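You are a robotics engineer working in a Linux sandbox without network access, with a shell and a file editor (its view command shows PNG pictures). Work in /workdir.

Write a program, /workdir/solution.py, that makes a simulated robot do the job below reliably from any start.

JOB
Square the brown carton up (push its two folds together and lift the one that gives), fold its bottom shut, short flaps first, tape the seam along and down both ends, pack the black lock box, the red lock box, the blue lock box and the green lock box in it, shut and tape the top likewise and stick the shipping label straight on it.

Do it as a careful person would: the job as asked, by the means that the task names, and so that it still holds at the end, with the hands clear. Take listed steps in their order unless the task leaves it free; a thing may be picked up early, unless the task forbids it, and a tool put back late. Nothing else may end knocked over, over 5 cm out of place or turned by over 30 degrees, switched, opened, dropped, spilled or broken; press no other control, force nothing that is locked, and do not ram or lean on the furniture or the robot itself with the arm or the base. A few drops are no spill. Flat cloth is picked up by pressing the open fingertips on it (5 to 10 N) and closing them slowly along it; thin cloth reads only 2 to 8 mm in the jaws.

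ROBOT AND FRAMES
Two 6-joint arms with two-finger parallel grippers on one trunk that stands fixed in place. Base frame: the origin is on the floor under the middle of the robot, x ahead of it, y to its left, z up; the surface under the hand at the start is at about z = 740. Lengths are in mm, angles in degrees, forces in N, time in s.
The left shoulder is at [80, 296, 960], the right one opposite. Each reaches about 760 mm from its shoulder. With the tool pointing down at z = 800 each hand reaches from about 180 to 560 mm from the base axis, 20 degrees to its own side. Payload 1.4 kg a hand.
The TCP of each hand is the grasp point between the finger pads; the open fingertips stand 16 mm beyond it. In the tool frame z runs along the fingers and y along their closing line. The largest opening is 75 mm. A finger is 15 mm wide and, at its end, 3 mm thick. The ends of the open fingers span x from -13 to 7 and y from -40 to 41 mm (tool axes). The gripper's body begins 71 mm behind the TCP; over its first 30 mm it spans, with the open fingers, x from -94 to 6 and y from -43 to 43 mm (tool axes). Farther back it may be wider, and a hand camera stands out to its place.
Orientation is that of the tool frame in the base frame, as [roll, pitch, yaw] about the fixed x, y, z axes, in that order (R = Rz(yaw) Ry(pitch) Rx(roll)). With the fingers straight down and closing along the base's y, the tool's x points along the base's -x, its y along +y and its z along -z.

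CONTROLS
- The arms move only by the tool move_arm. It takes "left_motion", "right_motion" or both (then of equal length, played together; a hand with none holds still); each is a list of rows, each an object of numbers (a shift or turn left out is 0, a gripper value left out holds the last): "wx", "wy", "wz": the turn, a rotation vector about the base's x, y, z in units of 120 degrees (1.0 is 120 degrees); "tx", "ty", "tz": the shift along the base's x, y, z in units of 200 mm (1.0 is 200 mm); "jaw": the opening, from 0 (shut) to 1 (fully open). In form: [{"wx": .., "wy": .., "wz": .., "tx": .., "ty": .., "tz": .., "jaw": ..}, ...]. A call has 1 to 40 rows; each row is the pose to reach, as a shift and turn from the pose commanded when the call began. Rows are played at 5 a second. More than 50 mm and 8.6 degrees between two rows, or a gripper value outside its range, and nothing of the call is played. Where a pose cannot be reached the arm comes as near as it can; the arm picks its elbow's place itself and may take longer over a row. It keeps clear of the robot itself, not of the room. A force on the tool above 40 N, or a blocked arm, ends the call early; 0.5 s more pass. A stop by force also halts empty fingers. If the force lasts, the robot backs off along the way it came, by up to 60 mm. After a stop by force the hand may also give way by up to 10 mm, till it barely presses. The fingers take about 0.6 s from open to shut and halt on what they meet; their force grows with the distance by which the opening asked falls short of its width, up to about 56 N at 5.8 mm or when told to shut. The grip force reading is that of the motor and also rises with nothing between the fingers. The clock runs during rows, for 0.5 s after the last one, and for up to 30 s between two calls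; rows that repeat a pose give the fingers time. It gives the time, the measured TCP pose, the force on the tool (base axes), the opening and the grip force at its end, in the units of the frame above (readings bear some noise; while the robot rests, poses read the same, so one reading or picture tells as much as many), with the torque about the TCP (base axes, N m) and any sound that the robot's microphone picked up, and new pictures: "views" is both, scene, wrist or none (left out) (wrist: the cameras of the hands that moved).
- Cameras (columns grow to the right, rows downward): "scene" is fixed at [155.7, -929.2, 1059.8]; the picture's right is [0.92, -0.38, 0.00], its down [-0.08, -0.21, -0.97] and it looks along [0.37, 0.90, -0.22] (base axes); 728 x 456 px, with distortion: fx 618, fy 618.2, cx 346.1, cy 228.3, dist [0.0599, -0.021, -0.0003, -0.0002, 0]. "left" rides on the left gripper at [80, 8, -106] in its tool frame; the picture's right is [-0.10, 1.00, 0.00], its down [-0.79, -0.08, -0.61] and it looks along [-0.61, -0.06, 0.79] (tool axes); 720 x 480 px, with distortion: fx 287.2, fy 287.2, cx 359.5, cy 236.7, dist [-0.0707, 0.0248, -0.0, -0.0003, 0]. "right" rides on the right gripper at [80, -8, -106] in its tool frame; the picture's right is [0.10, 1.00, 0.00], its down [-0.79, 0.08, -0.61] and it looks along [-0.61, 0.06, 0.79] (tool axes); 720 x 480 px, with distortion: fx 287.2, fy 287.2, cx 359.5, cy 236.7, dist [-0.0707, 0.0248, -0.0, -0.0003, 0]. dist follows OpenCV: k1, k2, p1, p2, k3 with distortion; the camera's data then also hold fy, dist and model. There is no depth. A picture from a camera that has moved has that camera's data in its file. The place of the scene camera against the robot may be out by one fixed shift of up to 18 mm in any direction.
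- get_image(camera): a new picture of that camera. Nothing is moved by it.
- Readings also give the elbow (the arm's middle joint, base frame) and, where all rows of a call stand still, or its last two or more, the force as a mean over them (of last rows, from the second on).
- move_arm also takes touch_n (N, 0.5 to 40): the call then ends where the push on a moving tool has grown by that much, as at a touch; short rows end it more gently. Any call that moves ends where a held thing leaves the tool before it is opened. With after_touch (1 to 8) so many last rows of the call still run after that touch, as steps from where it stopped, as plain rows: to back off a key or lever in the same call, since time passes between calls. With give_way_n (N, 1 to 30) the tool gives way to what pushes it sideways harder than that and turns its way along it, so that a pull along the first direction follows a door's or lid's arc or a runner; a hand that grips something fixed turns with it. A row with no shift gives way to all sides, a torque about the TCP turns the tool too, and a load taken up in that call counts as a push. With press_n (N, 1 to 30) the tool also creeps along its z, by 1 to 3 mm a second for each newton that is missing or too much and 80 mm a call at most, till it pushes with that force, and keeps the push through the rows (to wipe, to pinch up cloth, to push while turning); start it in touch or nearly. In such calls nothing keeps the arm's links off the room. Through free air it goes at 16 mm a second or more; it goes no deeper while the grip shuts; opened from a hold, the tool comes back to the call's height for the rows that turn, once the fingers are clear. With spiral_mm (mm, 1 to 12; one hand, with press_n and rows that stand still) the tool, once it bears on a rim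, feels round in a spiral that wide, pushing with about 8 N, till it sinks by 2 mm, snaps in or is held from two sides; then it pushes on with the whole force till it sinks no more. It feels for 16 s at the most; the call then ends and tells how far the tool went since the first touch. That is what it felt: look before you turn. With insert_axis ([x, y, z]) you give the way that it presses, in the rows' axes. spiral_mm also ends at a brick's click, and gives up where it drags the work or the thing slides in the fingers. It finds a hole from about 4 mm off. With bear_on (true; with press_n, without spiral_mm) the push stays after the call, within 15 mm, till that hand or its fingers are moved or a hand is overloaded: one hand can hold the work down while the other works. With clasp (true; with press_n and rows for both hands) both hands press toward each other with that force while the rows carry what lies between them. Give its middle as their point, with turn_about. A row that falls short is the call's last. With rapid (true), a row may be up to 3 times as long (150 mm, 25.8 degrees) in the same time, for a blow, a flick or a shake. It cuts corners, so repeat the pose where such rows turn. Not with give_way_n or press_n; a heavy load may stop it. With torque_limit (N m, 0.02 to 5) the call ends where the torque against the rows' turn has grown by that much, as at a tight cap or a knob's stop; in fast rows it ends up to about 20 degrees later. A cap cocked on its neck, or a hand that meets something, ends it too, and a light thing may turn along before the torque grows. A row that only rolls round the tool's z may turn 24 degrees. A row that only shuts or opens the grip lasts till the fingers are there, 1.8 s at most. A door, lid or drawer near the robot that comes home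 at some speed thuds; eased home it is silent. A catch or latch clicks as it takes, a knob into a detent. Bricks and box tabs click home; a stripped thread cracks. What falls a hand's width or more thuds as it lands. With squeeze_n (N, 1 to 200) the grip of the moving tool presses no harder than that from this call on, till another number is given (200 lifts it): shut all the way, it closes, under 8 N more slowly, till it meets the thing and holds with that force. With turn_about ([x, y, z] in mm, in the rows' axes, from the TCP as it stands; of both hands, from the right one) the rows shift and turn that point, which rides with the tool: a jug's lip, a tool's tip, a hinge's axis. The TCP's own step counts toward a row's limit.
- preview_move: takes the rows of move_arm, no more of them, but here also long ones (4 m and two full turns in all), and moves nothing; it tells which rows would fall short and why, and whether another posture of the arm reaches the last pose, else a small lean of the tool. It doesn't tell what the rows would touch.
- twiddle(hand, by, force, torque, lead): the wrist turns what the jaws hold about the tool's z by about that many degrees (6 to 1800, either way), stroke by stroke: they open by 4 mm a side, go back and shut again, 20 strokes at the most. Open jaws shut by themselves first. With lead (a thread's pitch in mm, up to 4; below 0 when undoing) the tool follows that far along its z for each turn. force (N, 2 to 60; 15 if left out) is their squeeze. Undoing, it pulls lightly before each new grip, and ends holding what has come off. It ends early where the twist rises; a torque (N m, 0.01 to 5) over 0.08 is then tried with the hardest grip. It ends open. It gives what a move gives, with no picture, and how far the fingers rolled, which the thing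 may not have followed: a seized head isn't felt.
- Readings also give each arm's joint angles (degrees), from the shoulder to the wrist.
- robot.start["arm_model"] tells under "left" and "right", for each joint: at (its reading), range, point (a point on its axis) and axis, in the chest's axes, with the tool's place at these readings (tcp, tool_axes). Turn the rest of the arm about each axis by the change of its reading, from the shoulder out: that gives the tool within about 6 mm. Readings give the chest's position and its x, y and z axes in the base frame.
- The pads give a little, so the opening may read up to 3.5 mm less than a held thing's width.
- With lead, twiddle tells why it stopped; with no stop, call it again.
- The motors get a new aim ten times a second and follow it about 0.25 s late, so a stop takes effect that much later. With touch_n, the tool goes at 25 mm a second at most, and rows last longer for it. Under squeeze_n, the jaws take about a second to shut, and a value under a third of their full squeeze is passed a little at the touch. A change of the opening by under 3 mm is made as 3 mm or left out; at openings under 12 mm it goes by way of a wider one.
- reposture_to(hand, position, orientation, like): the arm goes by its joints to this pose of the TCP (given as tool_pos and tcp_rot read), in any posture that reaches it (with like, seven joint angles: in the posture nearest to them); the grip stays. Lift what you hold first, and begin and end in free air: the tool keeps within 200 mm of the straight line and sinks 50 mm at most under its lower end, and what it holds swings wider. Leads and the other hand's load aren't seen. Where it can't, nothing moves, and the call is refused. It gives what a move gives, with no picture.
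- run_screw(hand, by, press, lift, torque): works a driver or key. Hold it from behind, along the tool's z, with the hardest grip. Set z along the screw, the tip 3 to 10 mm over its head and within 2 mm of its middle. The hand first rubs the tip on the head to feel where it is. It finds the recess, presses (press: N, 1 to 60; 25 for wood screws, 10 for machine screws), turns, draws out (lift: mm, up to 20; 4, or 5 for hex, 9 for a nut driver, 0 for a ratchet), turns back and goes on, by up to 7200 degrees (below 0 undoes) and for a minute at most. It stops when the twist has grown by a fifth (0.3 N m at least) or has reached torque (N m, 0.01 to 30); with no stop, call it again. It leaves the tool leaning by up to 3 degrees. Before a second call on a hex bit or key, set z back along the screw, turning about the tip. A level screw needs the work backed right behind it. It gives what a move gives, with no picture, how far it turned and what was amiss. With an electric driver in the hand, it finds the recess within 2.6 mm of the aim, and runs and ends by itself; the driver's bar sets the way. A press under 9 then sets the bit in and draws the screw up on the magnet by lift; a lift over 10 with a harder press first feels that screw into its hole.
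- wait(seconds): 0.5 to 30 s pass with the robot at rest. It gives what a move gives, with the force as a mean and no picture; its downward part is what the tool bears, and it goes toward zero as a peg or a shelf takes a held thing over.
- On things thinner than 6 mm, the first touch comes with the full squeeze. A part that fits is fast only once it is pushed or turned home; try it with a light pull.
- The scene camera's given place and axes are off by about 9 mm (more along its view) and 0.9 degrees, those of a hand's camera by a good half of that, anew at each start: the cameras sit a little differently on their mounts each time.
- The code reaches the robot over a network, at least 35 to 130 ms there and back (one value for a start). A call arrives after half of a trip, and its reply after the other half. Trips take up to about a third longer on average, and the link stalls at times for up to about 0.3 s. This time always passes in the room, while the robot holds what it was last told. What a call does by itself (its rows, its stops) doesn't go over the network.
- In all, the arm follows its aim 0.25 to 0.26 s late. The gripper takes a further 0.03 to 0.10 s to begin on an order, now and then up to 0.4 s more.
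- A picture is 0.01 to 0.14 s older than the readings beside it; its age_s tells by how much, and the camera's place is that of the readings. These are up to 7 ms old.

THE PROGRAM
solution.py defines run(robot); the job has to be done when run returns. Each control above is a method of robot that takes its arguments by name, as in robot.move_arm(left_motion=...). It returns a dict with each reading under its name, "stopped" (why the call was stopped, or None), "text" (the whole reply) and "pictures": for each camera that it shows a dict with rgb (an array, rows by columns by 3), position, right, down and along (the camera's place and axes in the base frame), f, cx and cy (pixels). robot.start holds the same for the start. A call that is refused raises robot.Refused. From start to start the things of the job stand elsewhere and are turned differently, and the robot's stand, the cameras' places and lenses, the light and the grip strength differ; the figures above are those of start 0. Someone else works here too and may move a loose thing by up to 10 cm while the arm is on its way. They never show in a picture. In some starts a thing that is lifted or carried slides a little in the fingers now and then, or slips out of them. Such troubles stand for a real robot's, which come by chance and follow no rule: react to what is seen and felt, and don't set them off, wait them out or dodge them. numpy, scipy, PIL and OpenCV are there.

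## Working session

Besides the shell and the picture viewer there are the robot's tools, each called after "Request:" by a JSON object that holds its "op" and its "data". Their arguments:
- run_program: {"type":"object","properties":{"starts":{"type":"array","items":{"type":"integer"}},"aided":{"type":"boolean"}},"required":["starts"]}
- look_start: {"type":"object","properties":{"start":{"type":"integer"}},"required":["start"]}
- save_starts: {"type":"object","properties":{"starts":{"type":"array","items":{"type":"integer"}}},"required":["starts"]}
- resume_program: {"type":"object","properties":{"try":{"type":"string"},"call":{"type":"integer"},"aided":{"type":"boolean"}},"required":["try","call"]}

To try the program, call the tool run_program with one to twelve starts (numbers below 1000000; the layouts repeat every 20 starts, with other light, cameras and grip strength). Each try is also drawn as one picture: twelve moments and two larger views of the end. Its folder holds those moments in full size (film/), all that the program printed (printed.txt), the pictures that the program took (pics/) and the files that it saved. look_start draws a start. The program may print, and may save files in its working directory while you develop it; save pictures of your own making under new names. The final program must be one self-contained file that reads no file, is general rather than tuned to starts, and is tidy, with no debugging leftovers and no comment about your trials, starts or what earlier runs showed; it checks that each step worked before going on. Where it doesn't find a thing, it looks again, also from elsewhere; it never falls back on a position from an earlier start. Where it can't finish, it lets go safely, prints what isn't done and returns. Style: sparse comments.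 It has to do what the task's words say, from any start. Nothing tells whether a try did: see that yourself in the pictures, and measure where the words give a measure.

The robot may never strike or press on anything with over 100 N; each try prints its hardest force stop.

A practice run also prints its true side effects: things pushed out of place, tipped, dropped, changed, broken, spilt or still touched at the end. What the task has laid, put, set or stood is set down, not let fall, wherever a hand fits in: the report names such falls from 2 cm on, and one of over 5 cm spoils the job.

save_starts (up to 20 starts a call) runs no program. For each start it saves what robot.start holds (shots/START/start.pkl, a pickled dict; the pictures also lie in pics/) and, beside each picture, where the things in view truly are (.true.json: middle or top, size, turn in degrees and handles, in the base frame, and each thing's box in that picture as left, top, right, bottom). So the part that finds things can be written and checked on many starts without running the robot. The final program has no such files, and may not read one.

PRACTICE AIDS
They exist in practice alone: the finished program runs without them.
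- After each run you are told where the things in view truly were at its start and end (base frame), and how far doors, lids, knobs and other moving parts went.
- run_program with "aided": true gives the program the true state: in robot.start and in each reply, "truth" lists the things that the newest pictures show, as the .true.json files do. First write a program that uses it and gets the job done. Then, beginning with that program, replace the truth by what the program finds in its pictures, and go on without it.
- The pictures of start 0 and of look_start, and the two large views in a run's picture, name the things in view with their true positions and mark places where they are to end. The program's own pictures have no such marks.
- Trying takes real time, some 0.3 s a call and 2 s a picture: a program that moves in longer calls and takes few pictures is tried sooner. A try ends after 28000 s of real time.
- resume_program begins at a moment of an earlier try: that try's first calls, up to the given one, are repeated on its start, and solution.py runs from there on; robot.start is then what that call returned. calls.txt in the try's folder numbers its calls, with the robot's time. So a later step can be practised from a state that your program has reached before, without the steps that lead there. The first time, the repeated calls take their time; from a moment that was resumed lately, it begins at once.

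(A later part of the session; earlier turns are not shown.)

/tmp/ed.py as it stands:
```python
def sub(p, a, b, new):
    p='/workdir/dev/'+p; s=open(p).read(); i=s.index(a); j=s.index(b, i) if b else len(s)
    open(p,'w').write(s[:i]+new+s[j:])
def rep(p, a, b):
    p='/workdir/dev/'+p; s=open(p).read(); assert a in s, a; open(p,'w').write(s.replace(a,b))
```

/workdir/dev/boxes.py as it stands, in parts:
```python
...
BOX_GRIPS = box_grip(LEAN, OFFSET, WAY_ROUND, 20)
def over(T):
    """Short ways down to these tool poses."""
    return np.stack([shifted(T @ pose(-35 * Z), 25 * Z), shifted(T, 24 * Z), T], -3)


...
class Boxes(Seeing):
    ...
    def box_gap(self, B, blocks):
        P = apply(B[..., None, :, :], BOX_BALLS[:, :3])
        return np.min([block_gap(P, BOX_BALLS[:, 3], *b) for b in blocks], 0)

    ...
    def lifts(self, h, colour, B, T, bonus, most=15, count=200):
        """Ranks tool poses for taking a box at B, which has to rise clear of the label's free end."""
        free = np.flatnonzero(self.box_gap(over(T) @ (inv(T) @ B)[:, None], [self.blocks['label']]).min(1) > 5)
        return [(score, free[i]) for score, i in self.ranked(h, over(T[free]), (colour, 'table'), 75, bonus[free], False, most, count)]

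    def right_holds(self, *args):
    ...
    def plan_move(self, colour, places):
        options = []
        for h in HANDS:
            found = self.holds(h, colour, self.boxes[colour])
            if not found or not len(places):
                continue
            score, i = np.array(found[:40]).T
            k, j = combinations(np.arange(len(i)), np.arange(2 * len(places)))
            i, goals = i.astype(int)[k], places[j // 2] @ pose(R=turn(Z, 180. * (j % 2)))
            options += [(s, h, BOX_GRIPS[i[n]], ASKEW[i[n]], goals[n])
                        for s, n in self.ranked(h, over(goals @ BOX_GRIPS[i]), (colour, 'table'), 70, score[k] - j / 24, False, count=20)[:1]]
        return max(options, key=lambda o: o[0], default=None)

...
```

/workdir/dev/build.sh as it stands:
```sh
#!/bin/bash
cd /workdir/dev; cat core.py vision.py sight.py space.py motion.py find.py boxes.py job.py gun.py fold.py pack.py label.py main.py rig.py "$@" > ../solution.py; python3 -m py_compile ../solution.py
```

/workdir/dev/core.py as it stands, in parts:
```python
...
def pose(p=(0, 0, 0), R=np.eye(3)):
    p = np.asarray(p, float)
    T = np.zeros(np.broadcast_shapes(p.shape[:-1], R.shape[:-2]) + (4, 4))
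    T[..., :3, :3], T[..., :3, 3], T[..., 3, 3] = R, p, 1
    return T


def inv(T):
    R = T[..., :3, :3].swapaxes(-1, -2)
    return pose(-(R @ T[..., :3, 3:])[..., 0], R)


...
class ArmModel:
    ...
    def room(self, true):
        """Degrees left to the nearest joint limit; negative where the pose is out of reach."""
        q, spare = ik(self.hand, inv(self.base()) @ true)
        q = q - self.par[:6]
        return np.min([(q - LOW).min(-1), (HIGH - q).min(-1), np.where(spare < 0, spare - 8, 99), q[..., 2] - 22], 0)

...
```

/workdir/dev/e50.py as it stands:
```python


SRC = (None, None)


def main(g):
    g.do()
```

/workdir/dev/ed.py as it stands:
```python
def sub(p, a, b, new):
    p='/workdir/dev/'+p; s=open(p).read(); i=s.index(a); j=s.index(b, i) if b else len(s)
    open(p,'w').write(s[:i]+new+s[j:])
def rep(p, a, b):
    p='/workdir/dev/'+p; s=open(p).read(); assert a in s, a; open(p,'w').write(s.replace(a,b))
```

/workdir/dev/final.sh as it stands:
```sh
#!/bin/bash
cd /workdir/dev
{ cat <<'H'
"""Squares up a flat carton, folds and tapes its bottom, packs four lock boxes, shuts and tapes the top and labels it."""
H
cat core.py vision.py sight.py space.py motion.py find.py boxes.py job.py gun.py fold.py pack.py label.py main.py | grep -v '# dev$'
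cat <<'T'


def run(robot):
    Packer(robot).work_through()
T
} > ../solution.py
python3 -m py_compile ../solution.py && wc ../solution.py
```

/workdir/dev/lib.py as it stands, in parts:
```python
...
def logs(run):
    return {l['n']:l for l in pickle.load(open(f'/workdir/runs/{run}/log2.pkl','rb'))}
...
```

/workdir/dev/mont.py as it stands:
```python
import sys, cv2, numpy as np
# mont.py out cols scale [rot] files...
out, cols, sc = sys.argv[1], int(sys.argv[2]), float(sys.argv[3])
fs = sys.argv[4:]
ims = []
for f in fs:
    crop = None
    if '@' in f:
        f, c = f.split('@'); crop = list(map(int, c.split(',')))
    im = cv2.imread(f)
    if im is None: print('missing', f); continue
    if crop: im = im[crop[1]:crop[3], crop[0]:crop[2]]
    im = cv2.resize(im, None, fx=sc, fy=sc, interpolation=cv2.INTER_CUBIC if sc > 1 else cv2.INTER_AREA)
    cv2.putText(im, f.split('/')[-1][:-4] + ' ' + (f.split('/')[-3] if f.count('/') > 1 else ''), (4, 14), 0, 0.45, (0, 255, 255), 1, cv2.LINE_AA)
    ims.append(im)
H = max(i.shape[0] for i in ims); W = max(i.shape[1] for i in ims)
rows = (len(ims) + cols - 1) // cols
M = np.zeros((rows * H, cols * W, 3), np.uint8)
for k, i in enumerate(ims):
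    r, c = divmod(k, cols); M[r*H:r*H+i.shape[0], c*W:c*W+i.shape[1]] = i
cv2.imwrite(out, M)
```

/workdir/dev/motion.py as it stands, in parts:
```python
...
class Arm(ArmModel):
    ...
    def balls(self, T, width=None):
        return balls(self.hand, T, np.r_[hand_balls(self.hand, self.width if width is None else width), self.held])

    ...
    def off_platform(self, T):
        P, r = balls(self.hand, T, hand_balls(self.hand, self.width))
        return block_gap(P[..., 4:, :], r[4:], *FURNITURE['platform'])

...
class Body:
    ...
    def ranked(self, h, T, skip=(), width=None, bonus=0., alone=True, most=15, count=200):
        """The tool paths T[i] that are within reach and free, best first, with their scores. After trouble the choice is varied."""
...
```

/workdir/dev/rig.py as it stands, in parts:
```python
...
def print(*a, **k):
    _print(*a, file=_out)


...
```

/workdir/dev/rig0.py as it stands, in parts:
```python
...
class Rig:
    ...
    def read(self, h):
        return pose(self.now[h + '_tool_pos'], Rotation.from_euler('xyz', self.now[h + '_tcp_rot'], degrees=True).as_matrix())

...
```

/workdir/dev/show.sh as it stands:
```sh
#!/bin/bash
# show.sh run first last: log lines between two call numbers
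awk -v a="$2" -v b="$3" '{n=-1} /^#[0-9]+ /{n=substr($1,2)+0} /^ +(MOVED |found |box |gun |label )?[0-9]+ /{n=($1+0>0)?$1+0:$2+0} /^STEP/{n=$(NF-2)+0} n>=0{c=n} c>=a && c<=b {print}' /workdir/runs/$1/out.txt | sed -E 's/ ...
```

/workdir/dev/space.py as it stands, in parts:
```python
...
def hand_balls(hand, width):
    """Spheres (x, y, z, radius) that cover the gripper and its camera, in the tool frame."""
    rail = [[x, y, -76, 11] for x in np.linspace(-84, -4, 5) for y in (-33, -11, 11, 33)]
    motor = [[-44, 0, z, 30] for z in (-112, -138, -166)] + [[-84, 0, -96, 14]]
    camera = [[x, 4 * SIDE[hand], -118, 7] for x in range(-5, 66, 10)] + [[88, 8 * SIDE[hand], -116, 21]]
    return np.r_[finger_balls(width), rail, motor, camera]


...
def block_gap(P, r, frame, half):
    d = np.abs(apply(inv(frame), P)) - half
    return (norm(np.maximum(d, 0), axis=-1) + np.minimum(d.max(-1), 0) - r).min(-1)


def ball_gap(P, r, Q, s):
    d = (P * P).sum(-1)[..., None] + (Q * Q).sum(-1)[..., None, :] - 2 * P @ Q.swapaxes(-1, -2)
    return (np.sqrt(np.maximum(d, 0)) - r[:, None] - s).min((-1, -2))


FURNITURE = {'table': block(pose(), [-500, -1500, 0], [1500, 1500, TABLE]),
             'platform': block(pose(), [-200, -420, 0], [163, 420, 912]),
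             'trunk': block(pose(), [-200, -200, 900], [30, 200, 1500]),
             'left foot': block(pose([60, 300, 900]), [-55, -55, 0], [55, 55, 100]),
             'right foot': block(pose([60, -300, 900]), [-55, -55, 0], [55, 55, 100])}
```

```bash
cd /workdir; for s in 439 429 427 421 422 432 433; do echo == $s; grep '^pin\|^skim l\|^ *lift\|^walls' runs/102_start$s/out.txt | tr -s ' ' | cut -c1-90; done
```

```text
== 439
skim left 3.4 8.254730163110935
pin 4.5 3.4 0.0 [-117.7 43.2 3.4]
skim left 3.5 8.977078451824923
pin 5.4 3.5 7.6 [-110.7 40. 11.1]
skim left 3.7 7.239118561910573
pin 4.6000000000000005 3.7 1.0 [-116. 41.8 4.7]
skim left 3.8 8.8344572352172
pin 5.500000000000001 3.8 8.2 [-111.5 39.8 11.9]
skim left 3.8 9.215078130809843
pin 4.700000000000001 3.8 1.2 [-115.1 40.8 5. ]
skim left 3.3 8.140534680976884
pin 5.600000000000001 3.3 7.4 [-108.4 40.8 10.7]
skim left 3.1 6.238363134695305
pin 4.800000000000002 3.1 0.6 [-117.5 42.4 3.7]
skim left 3.2 4.761006520918386
pin 5.700000000000002 3.2 2.0 [-115.3 42. 5.2]
 lift 5 [-0.2 -0.3 1. ] [ 4.4 -22.7 -4.8] K [ 451.1 -136.1 743.3] yaw -30.5 z [-0.88, 0.47
 lift 6.5 [-1.1 5.6 -0.3] [ 3.3 -5. -2. ] K [ 456.7 -125.8 782.7] yaw -27.7 z [-0.88, 0.47
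walls [464.7 -98.4 -26.4 -31.3] 0.85 1316 56.7 (1.9774547208797104, 1.866802258870857)
walls [489.9 -61.7 -26.2 1.6] 0.88 1754 91.8 (6.5709822870931465, 1.5871317639256035)
== 429
skim left 0.3 1.3067170362644447
pin 4.5 0.3 0.9 [-113.3 72.8 1.3]
skim left 1.2 2.7247250130596967
pin 5.4 1.2 2.9 [-114.6 74.9 4.2]
 lift 5 [-1.8 4.9 0.9] [-3.3 3.1 -2.5] K [ 484.1 -165.6 788.8] yaw 15.3 z [-0.96, -0.27, 0
walls [ 521. -124.3 17.7 -33. ] 0.63 882 55.0 (49.552004456609595, 1.0162482889742632)
skim left 2.1 2.2634450247799123
pin 5.4 2.1 0.5 [-115.8 43.7 2.6]
skim left 1.5 4.715071409144343
pin 6.300000000000001 1.5 3.1 [-114. 73.8 4.6]
 lift 5 [-1.2 4.4 0.3] [ 1.4 -2. -2.7] K [ 466.5 -139.3 783. ] yaw 13.2 z [-0.97, -0.23, 0
walls [ 462.3 -107.7 17.3 -32. ] 0.96 1149 56.7 (5.4365871942729775, 1.1005567568118362)
walls [451.2 -67.5 18.7 -0.9] 0.85 1466 92.0 (7.46627450210064, 2.4279403463615745)
== 427
skim left 2.6 2.6625323926070905
pin 4.5 2.6 6.9 [-112.2 37.4 9.4]
skim left 4.1 8.380111769347423
pin 3.7 4.1 7.1 [-112.7 36.8 11.1]
skim left 3.5 3.7370360452669047
pin 2.9000000000000004 3.5 3.4 [-112.7 37.1 6.9]
 lift 5 [-1. 4. 1.2] [ 3.9 -5. 0.8] K [ 531. -164.4 780.8] yaw -0.5 z [-1.0, 0.01, 0.01] r
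walls [ 531.3 -140.6 1. -34.2] 0.72 1156 53.3 (1.861176282749245, 2.3456170189434076)
walls [534.5 -92.1 2.3 -0.3] 0.87 1482 90.4 (9.443217198988224, 0.9568666460983218)
== 421
skim left 1.8 3.9575649816350733
pin 4.5 1.8 1.9 [-116.3 38.8 3.7]
 lift 5 [0.2 0. 1.3] [ 16.8 -28. 1.1] K [475.6 -71.4 747.4] yaw -6.9 z [-0.92, -0.0, 0.4]
 lift 6.5 [-0.2 -0.3 1.3] [ 22.4 -37.9 -0.1] K [471.9 -69.5 743.2] yaw -2.0 z [-0.99, -0.0
 lift 8 [ 0.1 -0. 1.2] [ 28.1 -45.1 -0.8] K [469.2 -62.5 743.2] yaw -3.3 z [-0.99, 0.01, 0
skim left 2.3 7.060970473496923
pin 4.5 2.3 3.4 [-113. 37.9 5.7]
 lift 5 [-1.4 4.4 1.6] [ 5.3 -1.2 0.9] K [470.6 -52.1 782.8] yaw -1.6 z [-1.0, 0.03, -0.01
walls [467.8 -23.6 0.3 -31.7] 0.73 1093 55.8 (0.9524362946321283, 1.534012070140544)
walls [477.7 18.6 0.6 0.1] 0.91 1579 90.5 (10.437215995313913, 1.2573238818297738)
== 422
skim left 1.3 3.545684718633993
pin 4.5 1.3 6.7 [-112.3 68.6 8. ]
skim left 1.6 2.9744340958137627
pin 3.7 1.6 3.0 [-113.6 38.3 4.6]
 lift 5 [-1.1 3.8 0.2] [ 3.4 -5.2 -1.9] K [ 462.8 -175.5 783. ] yaw -2.2 z [-1.0, 0.04, -0
walls [ 464.8 -149. -0.4 -32.8] 0.89 834 54.599999999999994 (3.2553949419135506, 1.6565440
walls [ 468.8 -103.6 0.5 0.3] 0.92 1486 90.6 (9.248518203872859, 0.7841647356915368)
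== 432
skim left 1.3 2.7922003332541863
pin 4.5 1.3 0.4 [-116.3 14.6 1.7]
skim left 0.8 2.3793491480100784
pin 5.4 0.8 2.8 [-112.9 44.8 3.6]
 lift 5 [-1.4 4.6 1.5] [ 3.4 -0.6 0.8] K [ 464.4 -113.4 784. ] yaw 10.2 z [-0.98, -0.2, 0.
walls [454.5 -89.1 14.6 -32.5] 0.94 1139 55.599999999999994 (1.171650541010035, 1.43562557
walls [450.3 -45.2 16.4 2.2] 0.88 1590 91.9 (8.73215429421437, 0.37363048554502337)
== 433
skim left 3.0 6.879666349750551
pin 4.5 3.0 0.1 [-116. 41.5 3. ]
skim left 3.0 7.029969026355161
pin 5.4 3.0 2.3 [-115.1 42.2 5.3]
 lift 5 [-1.3 4.1 0.9] [ 2. -3.1 -1. ] K [ 457.3 -201.7 782.4] yaw -17.7 z [-0.95, 0.31, -
walls [ 465.8 -174.4 -15.2 -32.6] 0.94 1213 55.900000000000006 (2.809949589013351, 0.32119
walls [ 477.9 -133.4 -14.3 0.1] 0.89 1664 91.6 (4.366244647556356, 0.5394333545335003)
```

```bash
cd /workdir; dev/show.sh 102_start431 232 300 | cut -c1-170 | grep -v "in hand\| box \|close" | head -60; grep -n "^ *\(260\|261\|288\|289\)\b" runs/102_start431/calls.txt | cut -c1-400
```

```text
 found 233 carton [416.1 -115.5 787.5] 40.4 shear -1.4 [-1 -2 0 0] [(0.78, 2989), (0.77, 2993), (0.5, 1830), (0.27, 1024), (0.29, 1050)] err [1.8 -0.5 0.3 0.8]
 K [414 -115.2 787.2] yaw 39.5 rw=90
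STEP 6 packing the boxes 233 597.4 81
move black left 27.79 0 [260 -210 -80]
#239 | l [557.4 119 913.9] err [301.1 308 102.7] F [29.5 -72.3 -70.4] w 37.1 | r [243.3 -327.8 975.3] err [-2.4 2.2 0.9] F [0.3 -0.4 -0.9] w 0.0 stopped: stopped in row 5
Trouble with packing the boxes: stopped in row 5 (left hand): the held thing left the tool; the commanded pose is now the measured one
TROUBLE at 241
 inspect 249 [(0.81, 2985), (0.81, 2994), (0.71, 2534), (0.43, 1611), (0.67, 1571)] (array([416.9, -115.9, 39.6, -1 , -2 , -2.6, 0.1, 1.4]), 0.81, 2993.98, False, 2)
 K [414 -115.1 787.3] yaw 39.6 lb=90
STEP 6 packing the boxes 251 640.0 87
move black left 23.55 0 [285 -235 -60]
#260 | l [272.9 -211.7 797.6] err [5.9 -7.5 -11] F [-5.1 9.9 10] w 75.1 left hand out of reach, approached as far as the arm can: row 4 (row 4: the arm would meet the rob
Trouble with packing the boxes: an arm fell short of its aim
TROUBLE at 261
#263 | l [271 -205.7 797.9] err [4 -4.2 -23.9] F [-7.3 14.9 13.9] w 75.1 left hand out of reach, approached as far as the arm can: row 2 (row 2: the arm would meet the ro
 inspect 268 [(0.78, 2569), (0.78, 2572), (0.63, 2160), (0.39, 1513), (0.6, 1380)] (array([418 , -115.9, 39.4, -1.8, -1.3, -2.4, -0.4, 0.6]), 0.77, 2565.83, False, 2)
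 K [414 -115.1 787.3] yaw 39.6 lb=90
STEP 6 packing the boxes 269 684.5 96
slot black 15.7 [4.3 7.5 24 -6 54 4 90 0] [-11.6 0 20] [0 -16 0]
 stays [-1.1 2.6 1.1] 0.76 841
 found 274 carton [418 -115.9 787.5] 39.4 shear -1.8 [-1 -2 -0 1] [(0.76, 841)] err [3.6 -1 0.3 -0.2]
 K [414 -115.1 787.2] yaw 39.5 rw=90
draw -0.13 [8, 8, 10, 90]
 stays [-2.5 0 1.5] 0.84 1245
 found 280 carton [418 -115.9 787.5] 39.4 shear -1.8 [-1 -2 -0 1] [(0.84, 1245)] err [3.6 -1.1 0.2 -0.3]
 K [414 -115.1 787.3] yaw 39.6 lb=90
 drawn [-20.2 65.9 -19.1] [-0.5 -0.4 0.3] K [409.3 -117.8 787.4] yaw 40.2 rb=90
 found 284 carton [410.8 -118.8 787.5] 40.6 shear -0.6 [-2 -2 0 1] [(0.83, 3527)] err [1.6 -0.5 0.3 0.5]
 K [408.9 -118.5 787.2] yaw 40.1 rw=90
 inside 285 black [(1.0, 120)]
 packed black [-47.5 50.9 -1] true (array([-46.6, 50.3, -0.1]), 765.0, 0)
unseen []
#288 | r [275.9 -365 816] err [-3.5 11.9 55.9] F [46.7 -52.5 -96] w 75.1 right hand out of reach, approached as far as the arm can: row 1 (row 1: the arm would meet the r
Trouble with packing the boxes: an arm fell short of its aim
TROUBLE at 289
 inspect 295 [(0.86, 3078), (0.86, 3081), (0.69, 2636), (0.46, 2021)] (array([410 , -117.4, 40.3, -0.7, -1.7, -1.8, 0.3, 0.8]), 0.86, 3096.90, False, 2)
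 K [408.9 -118.5 787.2] yaw 40.1 rw=90
STEP 6 packing the boxes 296 751.2 103
move red right 26.88 0 [285 -310 -100]
260:260 663.5 s move_arm
261:261 664.3 s reposture_to
288:288 732.8 s move_arm
289:289 733.6 s reposture_to
```

```bash
cd /workdir; grep "^#\(25[7-9]\|26[0-4]\|28[6-9]\|290\) " runs/102_start431/out.txt | tr -s ' ' | cut -c1-420; cat dev/space.py
```

```text
#260 t=663.5 (944) | l [ 272.9 -211.7 797.6] err [ 5.9 -7.5 -11. ] F [-5.1 9.9 10. ] w 75.1 left hand out of reach, approached as far as the arm can: row 4 (row 4: the arm would meet the robot's body; short by 12.0 mm and 0.0 degrees)
#263 t=666.6 (946) | l [ 271. -205.7 797.9] err [ 4. -4.2 -23.9] F [-7.3 14.9 13.9] w 75.1 left hand out of reach, approached as far as the arm can: row 2 (row 2: the arm would meet the robot's body; short by 10.0 mm and 0.0 degrees)
#288 t=732.8 (1019) | r [ 275.9 -365. 816. ] err [-3.5 11.9 55.9] F [ 46.7 -52.5 -96. ] w 75.1 right hand out of reach, approached as far as the arm can: row 1 (row 1: the arm would meet the robot's body; short by 8.0 mm and 1.0 degrees)


def finger_balls(width):
    rows = ((14, 2, 4.5, -4), (7, 2.5, 4, -11), (0, 3, 3.5, -17), (-10, 4.5, 2, -26), (-21, 6, .5, -35), (-39, 10, -3, -58), (-56, 12, -5, -88))
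    return np.array([[x, s * (width / 2 + r), z, r] for z, r, a, b in rows for x in np.linspace(a, b, int((a - b) / (r + 9)) + 2) for s in (1, -1)])


def hand_balls(hand, width):
    """Spheres (x, y, z, radius) that cover the gripper and its camera, in the tool frame."""
    rail = [[x, y, -76, 11] for x in np.linspace(-84, -4, 5) for y in (-33, -11, 11, 33)]
    motor = [[-44, 0, z, 30] for z in (-112, -138, -166)] + [[-84, 0, -96, 14]]
    camera = [[x, 4 * SIDE[hand], -118, 7] for x in range(-5, 66, 10)] + [[88, 8 * SIDE[hand], -116, 21]]
    return np.r_[finger_balls(width), rail, motor, camera]


LINK_BALLS = ((1, [[0, 0, z, 42] for z in (70, 135, 200, 264)]), (2, [[x, 0, 63, 41] for x in (50, 100, 150, 200, 240)]),
              (3, [[0, 0, 0, 42], [30, 0, 35, 39], [58, 0, 63, 39], [74, 0, 35, 30], [74, 0, 75, 30]]))


def balls(hand, T, on_tool):
    frames = chain(hand, ik(hand, T)[0])[:6] + [T]
    parts = [(frames[link][..., None, :, :], np.array(b, float)) for link, b in LINK_BALLS + ((6, on_tool),)]
    return np.concatenate([apply(F, b[:, :3]) for F, b in parts], -2), np.concatenate([b[:, 3] for F, b in parts])


def guarded(P, r):
    """The robot's own guard takes the links to be thicker than they are."""
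    return P, r + 18 * (np.arange(len(r)) < 14)


def block(T, lo, hi):
    lo, hi = np.array(lo, float), np.array(hi, float)
    return T @ pose((lo + hi) / 2), (hi - lo) / 2


def block_gap(P, r, frame, half):
    d = np.abs(apply(inv(frame), P)) - half
    return (norm(np.maximum(d, 0), axis=-1) + np.minimum(d.max(-1), 0) - r).min(-1)


def ball_gap(P, r, Q, s):
    d = (P * P).sum(-1)[..., None] + (Q * Q).sum(-1)[..., None, :] - 2 * P @ Q.swapaxes(-1, -2)
    return (np.sqrt(np.maximum(d, 0)) - r[:, None] - s).min((-1, -2))


FURNITURE = {'table': block(pose(), [-500, -1500, 0], [1500, 1500, TABLE]),
             'platform': block(pose(), [-200, -420, 0], [163, 420, 912]),
             'trunk': block(pose(), [-200, -200, 900], [30, 200, 1500]),
             'left foot': block(pose([60, 300, 900]), [-55, -55, 0], [55, 55, 100]),
             'right foot': block(pose([60, -300, 900]), [-55, -55, 0], [55, 55, 100])}
```

```bash
cd /workdir; dev/build.sh e50.py; cat > /tmp/g.py <<'E'
exec(open('/workdir/dev/lib.py').read())
L=logs('102_start431')
for n,h in ((259,'left'),(260,'left'),(263,'left'),(286,'right'),(287,'right'),(288,'right')):
    r=L[n]['reply']
    T=pose(r[h+'_tool_pos'],Rotation.from_euler('xyz',r[h+'_tcp_rot'],degrees=True).as_matrix())
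    P,rad=balls(h,T,hand_balls(h,r[h+'_gripper_width']))
    out={}
    for name,b in FURNITURE.items():
        g=np.array([block_gap(P[i:i+1],rad[i:i+1],*b) for i in range(len(rad))])
        out[name]=(int(g[4:].argmin()+4),round(g[4:].min()), round(g[4:14].min()), round(g[:4].min()))
    print(n,h,np.round(r[h+'_tool_pos']),np.round(r[h+'_joint angles']),out, 'self',ball_gap(P[:4],rad[:4],P[9:],rad[9:]).round(), len(rad))
E
python3 /tmp/g.py 2>&1 | cut -c1-400; dev/show.sh 102_start431 285 289 | cut -c1-200; python3 dev/mont.py v/m.png 3 0.7 runs/102_start431/film/0[5-7]*; dev/final.sh
```

```text
259 left [ 261. -235.  795.] [ 72.  48.   0. 101. -26. 100.   8.] {'table': (96, 21, 179, 225), 'platform': (96, 8, 11, 53), 'trunk': (4, 81, 81, 19), 'left foot': (4, 221, 221, -27), 'right foot': (59, 87, 92, 326)} self 168.0 97
260 left [ 253. -216.  830.] [ 72.  39.   0. 106. -21. 100.   8.] {'table': (96, 58, 217, 232), 'platform': (96, 1, 46, 60), 'trunk': (4, 72, 72, 21), 'left foot': (4, 216, 216, -26), 'right foot': (57, 75, 101, 361)} self 168.0 97
263 left [ 251. -211.  830.] [ 72.  38.   0. 107. -20. 100.   8.] {'table': (96, 61, 218, 233), 'platform': (96, -1, 48, 61), 'trunk': (4, 71, 71, 20), 'left foot': (4, 215, 215, -26), 'right foot': (57, 76, 102, 365)} self 168.0 97
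286 right [ 397. -114.  915.] [29. 28.  0. 83. 60. 90.  2.] {'table': (14, 158, 321, 240), 'platform': (96, 158, 287, 68), 'trunk': (4, 177, 177, 65), 'left foot': (83, 412, 444, 469), 'right foot': (96, 188, 231, -20)} self 142.0 97
287 right [ 272. -361.  836.] [   9.  -11.    0.  157.   27.  109. -112.] {'table': (17, 79, 210, 247), 'platform': (62, 4, 87, 75), 'trunk': (4, 81, 81, 62), 'left foot': (9, 490, 490, 503), 'right foot': (62, 65, 69, -13)} self 67.0 97
288 right [ 273. -362.  833.] [   9.  -10.    0.  158.   25.  109. -112.] {'table': (16, 76, 207, 247), 'platform': (62, 5, 85, 75), 'trunk': (4, 82, 82, 61), 'left foot': (9, 491, 491, 503), 'right foot': (9, 67, 67, -13)} self 65.0 97
 found 287 red lock box [281.4 -380.4 -59.5] [(1.0, 260)] err [0.6 -1.3 0.4] 
 close [0 -0 0.1] 1.0 260
#288 | r [275.9 -365 816] err [-3.5 11.9 55.9] F [46.7 -52.5 -96] w 75.1 right hand out of reach, approached as far as the arm can: row 1 (row 1: the arm would meet the robot's body; short by 8.0 mm a
Trouble with packing the boxes: an arm fell short of its aim
TROUBLE at 289
 inspect 295 [(0.86, 3078), (0.86, 3081), (0.69, 2636), (0.46, 2021)] (array([410 , -117.4, 40.3, -0.7, -1.7, -1.8, 0.3, 0.8]), 0.86, 3096.90, False, 2)
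 K [408.9 -118.5 787.2] yaw 40.1 rw=90
  2750  18793 145011 ../solution.py
```

```bash
cd /workdir/dev; cat > /tmp/ed1.py <<'E'
from ed import *
rep('boxes.py', """        \"\"\"Ranks tool poses for taking a box at B, which has to rise clear of the label's free end.\"\"\"
        free = np.flatnonzero(self.box_gap(over(T) @ (inv(T) @ B)[:, None], [self.blocks['label']]).min(1) > 5)
        return [(score, free[i]) for score, i in self.ranked(h, over(T[free]), (colour, 'table'), 75, bonus[free], False, most, count)]
""", """        \"\"\"Ranks tool poses for taking or leaving a box at B. The box stays clear of the label's free end, and the hand of the platform.\"\"\"
        ways, arm = over(T), self.arms[h]
        free = np.flatnonzero((arm.room(T) > 2) & (self.box_gap(ways @ (inv(T) @ B)[:, None], [self.blocks['label']]).min(1) > 5))
        free = free[arm.off_platform(ways[free]).min(1) > 9]
        return [(score, free[i]) for score, i in self.ranked(h, ways[free], (colour, 'table'), 75, bonus[free], False, most, count)]
""")
rep('boxes.py', "self.ranked(h, over(goals @ BOX_GRIPS[i]), (colour, 'table'), 70, score[k] - j / 24, False, count=20)[:1]]", "self.lifts(h, colour, goals, goals @ BOX_GRIPS[i], score[k] - j / 24, count=20)[:1]]")
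E
PYTHONPATH=. python3 /tmp/ed1.py && cd .. && dev/build.sh e50.py && time (N=2500 python3 dev/dry.py 102_start431 233 "g.do(6,7)" | grep -v "in hand\|close\|inside\|unseen" | cut -c1-150 & N=1500 python3 dev/dry.py 102_start439 17 "g.do(1,2)" | grep -v "in hand\|close" | cut -c1-150;  N=1500 python3 dev/dry.py 101_start403 54 "g.put_label(g.label); g.put_box('blue', place([608,199,105])); g.move_box('blue', g.free_places('blue'))" | grep -v "in hand\|close" | cut -c1-200; wait)
```

```text
resumed 17 82.7
STEP 1 making room 17 82.7 1
work [ 410. -165.   39.] 80.5293932511131 87.42753580949179
move black left 29.291666666666668 0 [ 460.  115. -160.]
move green right 27.166666666666668 0 [ 685. -285.   20.]
DONE 37 121.5
 end 121.5 4
resumed 54 174.0
nudge blue [608. 199. 105.] 2 [(15.2179812443175, 'left', array([595.1, 247.3, 105. ]))]
   TIGHT left 56 label -3.0
move blue left 27.958333333333336 0 [460. 390. 180.]
 end 213.0 3
resumed 233 597.4
STEP 6 packing the boxes 233 597.4 1
move black left 27.791666666666664 0 [ 260. -210.  -80.]
slot black 14.5 [ 3.2  7.5 25.  -6.  54.   4.  90.   0. ] [-12.   0.  20.] [  0. -16.   0.]
draw 0.21770041339863155 [4, 8, 10, 90]
move red right 29.958333333333336 0 [ 260. -210.  -60.]
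slot red 18.4 [  7.5   9.5  25.6  -6.  -51.    4.  -90.    0. ] [-12.   0.  20.] [  0. -16.  -0.]
draw 2.468183749755532 [8, 20, -5, -90]
move blue left 27.75 0 [ 260. -210.  100.]
slot blue 13.0 [ 4.   7.5 22.5 34.  54.  20.  90.   0. ] [-20.   0.  20.] [ -0. -16.  -0.]
move green left 4.604301034280734 -16 [ 310. -260.  -60.]
slot green 13.0 [  4.    7.5  25.6  34.  -54.   20.  -90.    0. ] [-12.   0.  20.] [ -0. -16.   0.]
DONE 332 821.0
 end 821.0 28
real	0m28.283s
user	0m34.313s
sys	0m0.949s
```

```bash
cd /workdir; dev/final.sh; python3 - <<'E'
import ast,re,collections
src=open('/workdir/solution.py').read(); t=ast.parse(src)
names=collections.Counter(re.findall(r'[A-Za-z_]\w*',src))
defs=[n.name for n in ast.walk(t) if isinstance(n,(ast.FunctionDef,ast.ClassDef))]
defs+=[x.id for n in t.body if isinstance(n,ast.Assign) for tg in n.targets for x in ast.walk(tg) if isinstance(x,ast.Name)]
defs+=[(a.asname or a.name) for n in t.body if isinstance(n,(ast.Import,ast.ImportFrom)) for a in n.names]
print('unused',[d for d in defs if names[d]<2])
for f in ast.walk(t):
    if isinstance(f,ast.FunctionDef):
        st={x.id for x in ast.walk(f) if isinstance(x,ast.Name) and isinstance(x.ctx,ast.Store)}|{a.arg for a in f.args.args}
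        ld={x.id for x in ast.walk(f) if isinstance(x,ast.Name) and isinstance(x.ctx,ast.Load)}
        if st-ld-{'self','attempt','retry'}: print(f.name, st-ld-{'self','attempt','retry'}, end='; ')
E
echo; grep -n "print(\|open(\|#\|import" solution.py | cut -c1-170; awk '{ if (length($0)>175) c++ } END {print c " lines >175"}' solution.py
```

```text
  2752  18812 145145 ../solution.py
unused ['run', 'least_squares']
feature_tracks {'_'}; table_outline {'_', 'count'}; __init__ {'_'}; search {'n'}; fit {'_'}; take_stock {'length'}; watch {'score'}; find_flat {'share', 'length'}; inspect_carton {'share', 'length'}; free_places {'score'}; move_box {'score'}; handy {'score'}; plan_short {'score'}; flap_lag {'y'}; push_short {'step'}; plan_last {'score'}; push_last {'step'}; draw_square {'step'}; enter {'score'}; found {'length'}; 
2:from contextlib import contextmanager, suppress
3:from functools import cached_property, partial
5:import numpy as np
6:import cv2
7:from scipy.optimize import least_squares
8:from scipy.spatial.transform import Rotation
2652:            print('The label is not straight.')
2738:                    print(f'Trouble with {name}: {reason}')
2748:                return print('Not done: ' + ', '.join(name for name, step in steps[k:]))
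 lines >175
```

```bash
cd /workdir; sed -i 's/^from scipy.optimize import least_squares$/from scipy.optimize import least_squares  # dev/' dev/core.py; dev/final.sh; grep -c least_squares solution.py; python3 -c "
import importlib.util as u; s=u.spec_from_file_location('s','/workdir/solution.py'); m=u.module_from_spec(s); s.loader.exec_module(m); print('ok')"; mkdir -p dev/bak103; cp dev/{core,vision,sight,space,motion,find,boxes,job,gun,fold,pack,label,main,rig}.py solution.py dev/bak103/
```

```text
  2751  18808 145104 ../solution.py
0
ok
```

Request:
{"op": "run_program", "data": {"starts": [320,321,322,323,324,325,326,328,330,331,332,339]}}

```text
start 320: the program ran to its end; ended at 1061 s after 486 calls; force stops 0; side effects: none; picture: runs/103_start320/film.png
truly, at the start (base frame, mm): brown carton middle [415.0, -91.0, 742.0], turned -110.0 degrees; black lock box middle [336.0, 121.0, 758.0], turned -149.0 degrees; brown carton inside top [378.0, -78.0, 818.0], turned -110.0 degrees; red lock box middle [314.0, 288.0, 758.0], turned 158.0 degrees; blue lock box middle [522.0, 112.0, 758.0], turned 165.0 degrees; green lock box middle [478.0, 234.0, 758.0], turned -9.0 degrees; shipping label middle [679.0, 115.0, 815.0], turned -83.0 degrees; brown carton left bottom flap middle [352.0, -31.0, 748.0], turned to 0.0 degrees (shut 90.0, open 0.0); brown carton front bottom flap middle [336.0, -63.0, 742.0], turned to 0.0 degrees (shut 90.0, open 0.0); brown carton left wall middle [427.0, -58.0, 748.0], turned to 2.0 degrees (shut 90.0, open 0.0); brown carton back bottom flap middle [286.0, -204.0, 751.0], turned to 0.0 degrees (shut 90.0, open 0.0); brown carton back wall middle [365.0, -232.0, 751.0], turned to 178.0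 degrees (shut 90.0, open 0.0); brown carton right bottom flap middle [278.0, -239.0, 744.0], turned to -0.0 degrees (shut 90.0, open 0.0); brown carton left top flap middle [502.0, -85.0, 748.0], turned to 0.0 degrees (shut 90.0, open 0.0); brown carton front top flap middle [494.0, -120.0, 742.0], turned to 0.0 degrees (shut 90.0, open 0.0); brown carton right wall middle [353.0, -266.0, 744.0], turned to 2.0 degrees (shut 90.0, open 0.0)
truly, at the end (base frame, mm): brown carton middle [464.0, -93.0, 787.0], turned -51.0 degrees; shipping label middle [384.0, -168.0, 835.0], turned -141.0 degrees; brown carton back top flap middle [374.0, -166.0, 833.0], turned to 90.2 degrees (shut 90.0, open 0.0); brown carton back wall middle [345.0, -190.0, 787.0], turned to 90.4 degrees (shut 90.0, open 0.0); brown carton right top flap middle [450.0, -199.0, 829.0], turned to 89.9 degrees (shut 90.0, open 0.0); brown carton left top flap middle [358.0, -84.0, 829.0], turned to 89.9 degrees (shut 90.0, open 0.0); brown carton back bottom flap middle [374.0, -166.0, 742.0], turned to 90.0 degrees (shut 90.0, open 0.0); brown carton right wall middle [474.0, -228.0, 787.0], turned to 89.6 degrees (shut 90.0, open 0.0); brown carton front top flap middle [434.0, -117.0, 833.0], turned to 90.2 degrees (shut 90.0, open 0.0); blue tape gun middle [462.0, -420.0, 769.0], turned 11.0 degrees; brown carton left wall middle [334.0, -54.0, 787.0], turned to 89.6 degrees (shut 90.0, open 0.0)
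truly, parts that move: brown carton left bottom flap turns from 90 (shut) to 0 (open) degrees: 0 at the start, 0 to 122.9 on the way, 89.7 at the end; brown carton front bottom flap turns from 90 (shut) to 0 (open) degrees: 0 at the start, -4.5 to 90.3 on the way, 90 at the end; brown carton left wall turns from 90 (shut) to 0 (open) degrees: 2 at the start, 2 to 90.1 on the way, 89.6 at the end; brown carton back bottom flap turns from 90 (shut) to 0 (open) degrees: 0 at the start, -13 to 90.3 on the way, 90 at the end; brown carton back wall turns from 90 (shut) to 0 (open) degrees: 178 at the start, 46 to 178 on the way, 90.4 at the end; brown carton right bottom flap turns from 90 (shut) to 0 (open) degrees: -0 at the start, -0 to 124.1 on the way, 89.7 at the end; brown carton left top flap turns from 90 (shut) to 0 (open) degrees: 0 at the start, 0 to 118 on the way, 89.9 at the end; brown carton front top flap turns from 90 (shut) to 0 (open) degrees: 0 at the start, -16.1 to 90.3 on the way, 90.2 at the end

start 321: the program ran to its end; ended at 1030 s after 476 calls; force stops 0; side effects: none; picture: runs/103_start321/film.png
truly, at the start (base frame, mm): brown carton middle [470.0, -23.0, 742.0], turned -82.0 degrees; black lock box middle [268.0, 166.0, 758.0], turned -104.0 degrees; brown carton inside top [430.0, -29.0, 818.0], turned -82.0 degrees; red lock box middle [314.0, 290.0, 758.0], turned 99.0 degrees; blue lock box middle [472.0, 174.0, 758.0], turned 136.0 degrees; green lock box middle [455.0, 325.0, 758.0], turned 154.0 degrees; shipping label middle [630.0, 228.0, 815.0], turned -102.0 degrees; brown carton left bottom flap middle [385.0, 0.0, 748.0], turned to 0.0 degrees (shut 90.0, open 0.0); brown carton front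 bottom flap middle [387.0, -35.0, 742.0], turned to 0.0 degrees (shut 90.0, open 0.0); brown carton left wall middle [465.0, 12.0, 748.0], turned to 2.0 degrees (shut 90.0, open 0.0); brown carton back bottom flap middle [409.0, -183.0, 751.0], turned to 0.0 degrees (shut 90.0, open 0.0); brown carton right bottom flap middle [418.0, -218.0, 744.0], turned to -0.0 degrees (shut 90.0, open 0.0); brown carton back wall middle [492.0, -171.0, 751.0], turned to 178.0 degrees (shut 90.0, open 0.0); brown carton left top flap middle [544.0, 23.0, 748.0], turned to 0.0 degrees (shut 90.0, open 0.0); brown carton front top flap middle [553.0, -11.0, 742.0], turned to 0.0 degrees (shut 90.0, open 0.0); label feeder middle [656.0, 223.0, 777.0], turned -102.0 degrees
truly, at the end (base frame, mm): brown carton middle [464.0, -48.0, 787.0], turned -51.0 degrees; shipping label middle [387.0, -124.0, 835.0], turned -140.0 degrees; blue tape gun middle [391.0, -358.0, 769.0], turned 6.0 degrees; brown carton back wall middle [345.0, -145.0, 787.0], turned to 90.5 degrees (shut 90.0, open 0.0); brown carton back top flap middle [375.0, -121.0, 833.0], turned to 90.2 degrees (shut 90.0, open 0.0); brown carton right top flap middle [451.0, -154.0, 829.0], turned to 89.9 degrees (shut 90.0, open 0.0); brown carton right wall middle [475.0, -184.0, 787.0], turned to 89.5 degrees (shut 90.0, open 0.0); brown carton back bottom flap middle [375.0, -121.0, 742.0], turned to 90.0 degrees (shut 90.0, open 0.0); brown carton left top flap middle [359.0, -39.0, 829.0], turned to 89.9 degrees (shut 90.0, open 0.0); brown carton front top flap middle [434.0, -72.0, 833.0], turned to 90.2 degrees (shut 90.0, open 0.0); brown carton left wall middle [334.0, -10.0, 787.0], turned to 89.5 degrees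 (shut 90.0, open 0.0)
truly, parts that move: brown carton left bottom flap turns from 90 (shut) to 0 (open) degrees: 0 at the start, 0 to 123.7 on the way, 89.7 at the end; brown carton front bottom flap turns from 90 (shut) to 0 (open) degrees: 0 at the start, -0.1 to 90.3 on the way, 90 at the end; brown carton left wall turns from 90 (shut) to 0 (open) degrees: 2 at the start, 2 to 135 on the way, 89.5 at the end; brown carton back bottom flap turns from 90 (shut) to 0 (open) degrees: 0 at the start, -14.2 to 90.3 on the way, 90 at the end; brown carton right bottom flap turns from 90 (shut) to 0 (open) degrees: -0 at the start, -0 to 119.9 on the way, 89.7 at the end; brown carton back wall turns from 90 (shut) to 0 (open) degrees: 178 at the start, 45 to 178 on the way, 90.5 at the end; brown carton left top flap turns from 90 (shut) to 0 (open) degrees: 0 at the start, 0 to 120.3 on the way, 89.9 at the end; brown carton front top flap turns from 90 (shut) to 0 (open) degrees: 0 at the start, -13.4 to 90.3 on the way, 90.2 at the end

start 322: the program ran to its end; ended at 1129 s after 516 calls; force stops 0; side effects: none; picture: runs/103_start322/film.png
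truly, at the start (base frame, mm): brown carton middle [384.0, -91.0, 742.0], turned -90.0 degrees; black lock box middle [368.0, 74.0, 758.0], turned 164.0 degrees; brown carton inside top [344.0, -91.0, 818.0], turned -90.0 degrees; red lock box middle [311.0, 221.0, 758.0], turned -41.0 degrees; blue lock box middle [620.0, -31.0, 758.0], turned -16.0 degrees; green lock box middle [453.0, 223.0, 758.0], turned 52.0 degrees; shipping label middle [625.0, 130.0, 815.0], turned -90.0 degrees; brown carton front bottom flap middle [300.0, -91.0, 742.0], turned to 0.0 degrees (shut 90.0, open 0.0); brown carton left bottom flap middle [304.0, -56.0, 748.0], turned to 0.0 degrees (shut 90.0, open 0.0); brown carton back bottom flap middle [300.0, -241.0, 751.0], turned to 0.0 degrees (shut 90.0, open 0.0); brown carton left wall middle [384.0, -56.0, 748.0], turned to 2.0 degrees (shut 90.0, open 0.0); brown carton back wall middle [384.0, -241.0, 751.0], turned to 178.0 degrees (shut 90.0, open 0.0); brown carton right bottom flap middle [304.0, -276.0, 744.0], turned to -0.0 degrees (shut 90.0, open 0.0); brown carton right wall middle [383.0, -276.0, 744.0], turned to 2.0 degrees (shut 90.0, open 0.0); brown carton front top flap middle [468.0, -91.0, 742.0], turned to 0.0 degrees (shut 90.0, open 0.0); brown carton left top flap middle [464.0, -56.0, 748.0], turned to 0.0 degrees (shut 90.0, open 0.0)
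truly, at the end (base frame, mm): brown carton middle [477.0, -97.0, 787.0], turned -51.0 degrees; shipping label middle [397.0, -172.0, 835.0], turned -140.0 degrees; brown carton back top flap middle [389.0, -171.0, 833.0], turned to 90.2 degrees (shut 90.0, open 0.0); brown carton back wall middle [359.0, -195.0, 787.0], turned to 90.5 degrees (shut 90.0, open 0.0); brown carton right top flap middle [465.0, -203.0, 829.0], turned to 89.9 degrees (shut 90.0, open 0.0); brown carton left top flap middle [372.0, -89.0, 829.0], turned to 89.9 degrees (shut 90.0, open 0.0); brown carton back bottom flap middle [389.0, -171.0, 742.0], turned to 90.0 degrees (shut 90.0, open 0.0); brown carton front top flap middle [448.0, -121.0, 833.0], turned to 90.2 degrees (shut 90.0, open 0.0); brown carton right wall middle [489.0, -233.0, 787.0], turned to 89.5 degrees (shut 90.0, open 0.0); brown carton left wall middle [347.0, -60.0, 787.0], turned to 89.5 degrees (shut 90.0, open 0.0); blue tape gun middle [513.0, -494.0, 769.0], turned 10.0 degrees
truly, parts that move: brown carton front bottom flap turns from 90 (shut) to 0 (open) degrees: 0 at the start, -2.4 to 90.3 on the way, 90 at the end; brown carton left bottom flap turns from 90 (shut) to 0 (open) degrees: 0 at the start, 0 to 120.5 on the way, 89.7 at the end; brown carton back bottom flap turns from 90 (shut) to 0 (open) degrees: 0 at the start, -14.2 to 90.3 on the way, 90 at the end; brown carton left wall turns from 90 (shut) to 0 (open) degrees: 2 at the start, 2 to 133.1 on the way, 89.5 at the end; brown carton back wall turns from 90 (shut) to 0 (open) degrees: 178 at the start, 46.9 to 178 on the way, 90.5 at the end; brown carton right bottom flap turns from 90 (shut) to 0 (open) degrees: -0 at the start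, -0 to 123 on the way, 89.7 at the end; brown carton right wall turns from 90 (shut) to 0 (open) degrees: 2 at the start, 2 to 133.1 on the way, 89.5 at the end; brown carton front top flap turns from 90 (shut) to 0 (open) degrees: 0 at the start, -16 to 90.3 on the way, 90.2 at the end
Trouble with squaring the carton up: stopped in row 4 (left hand): the held thing left the tool; the commanded pose is now the measured one
Trouble with folding and taping the bottom: stopped in row 40 (right hand): the held thing left the tool; the commanded pose is now the measured one

start 323: the program ran to its end; ended at 1021 s after 472 calls; force stops 0; side effects: none; picture: runs/103_start323/film.png
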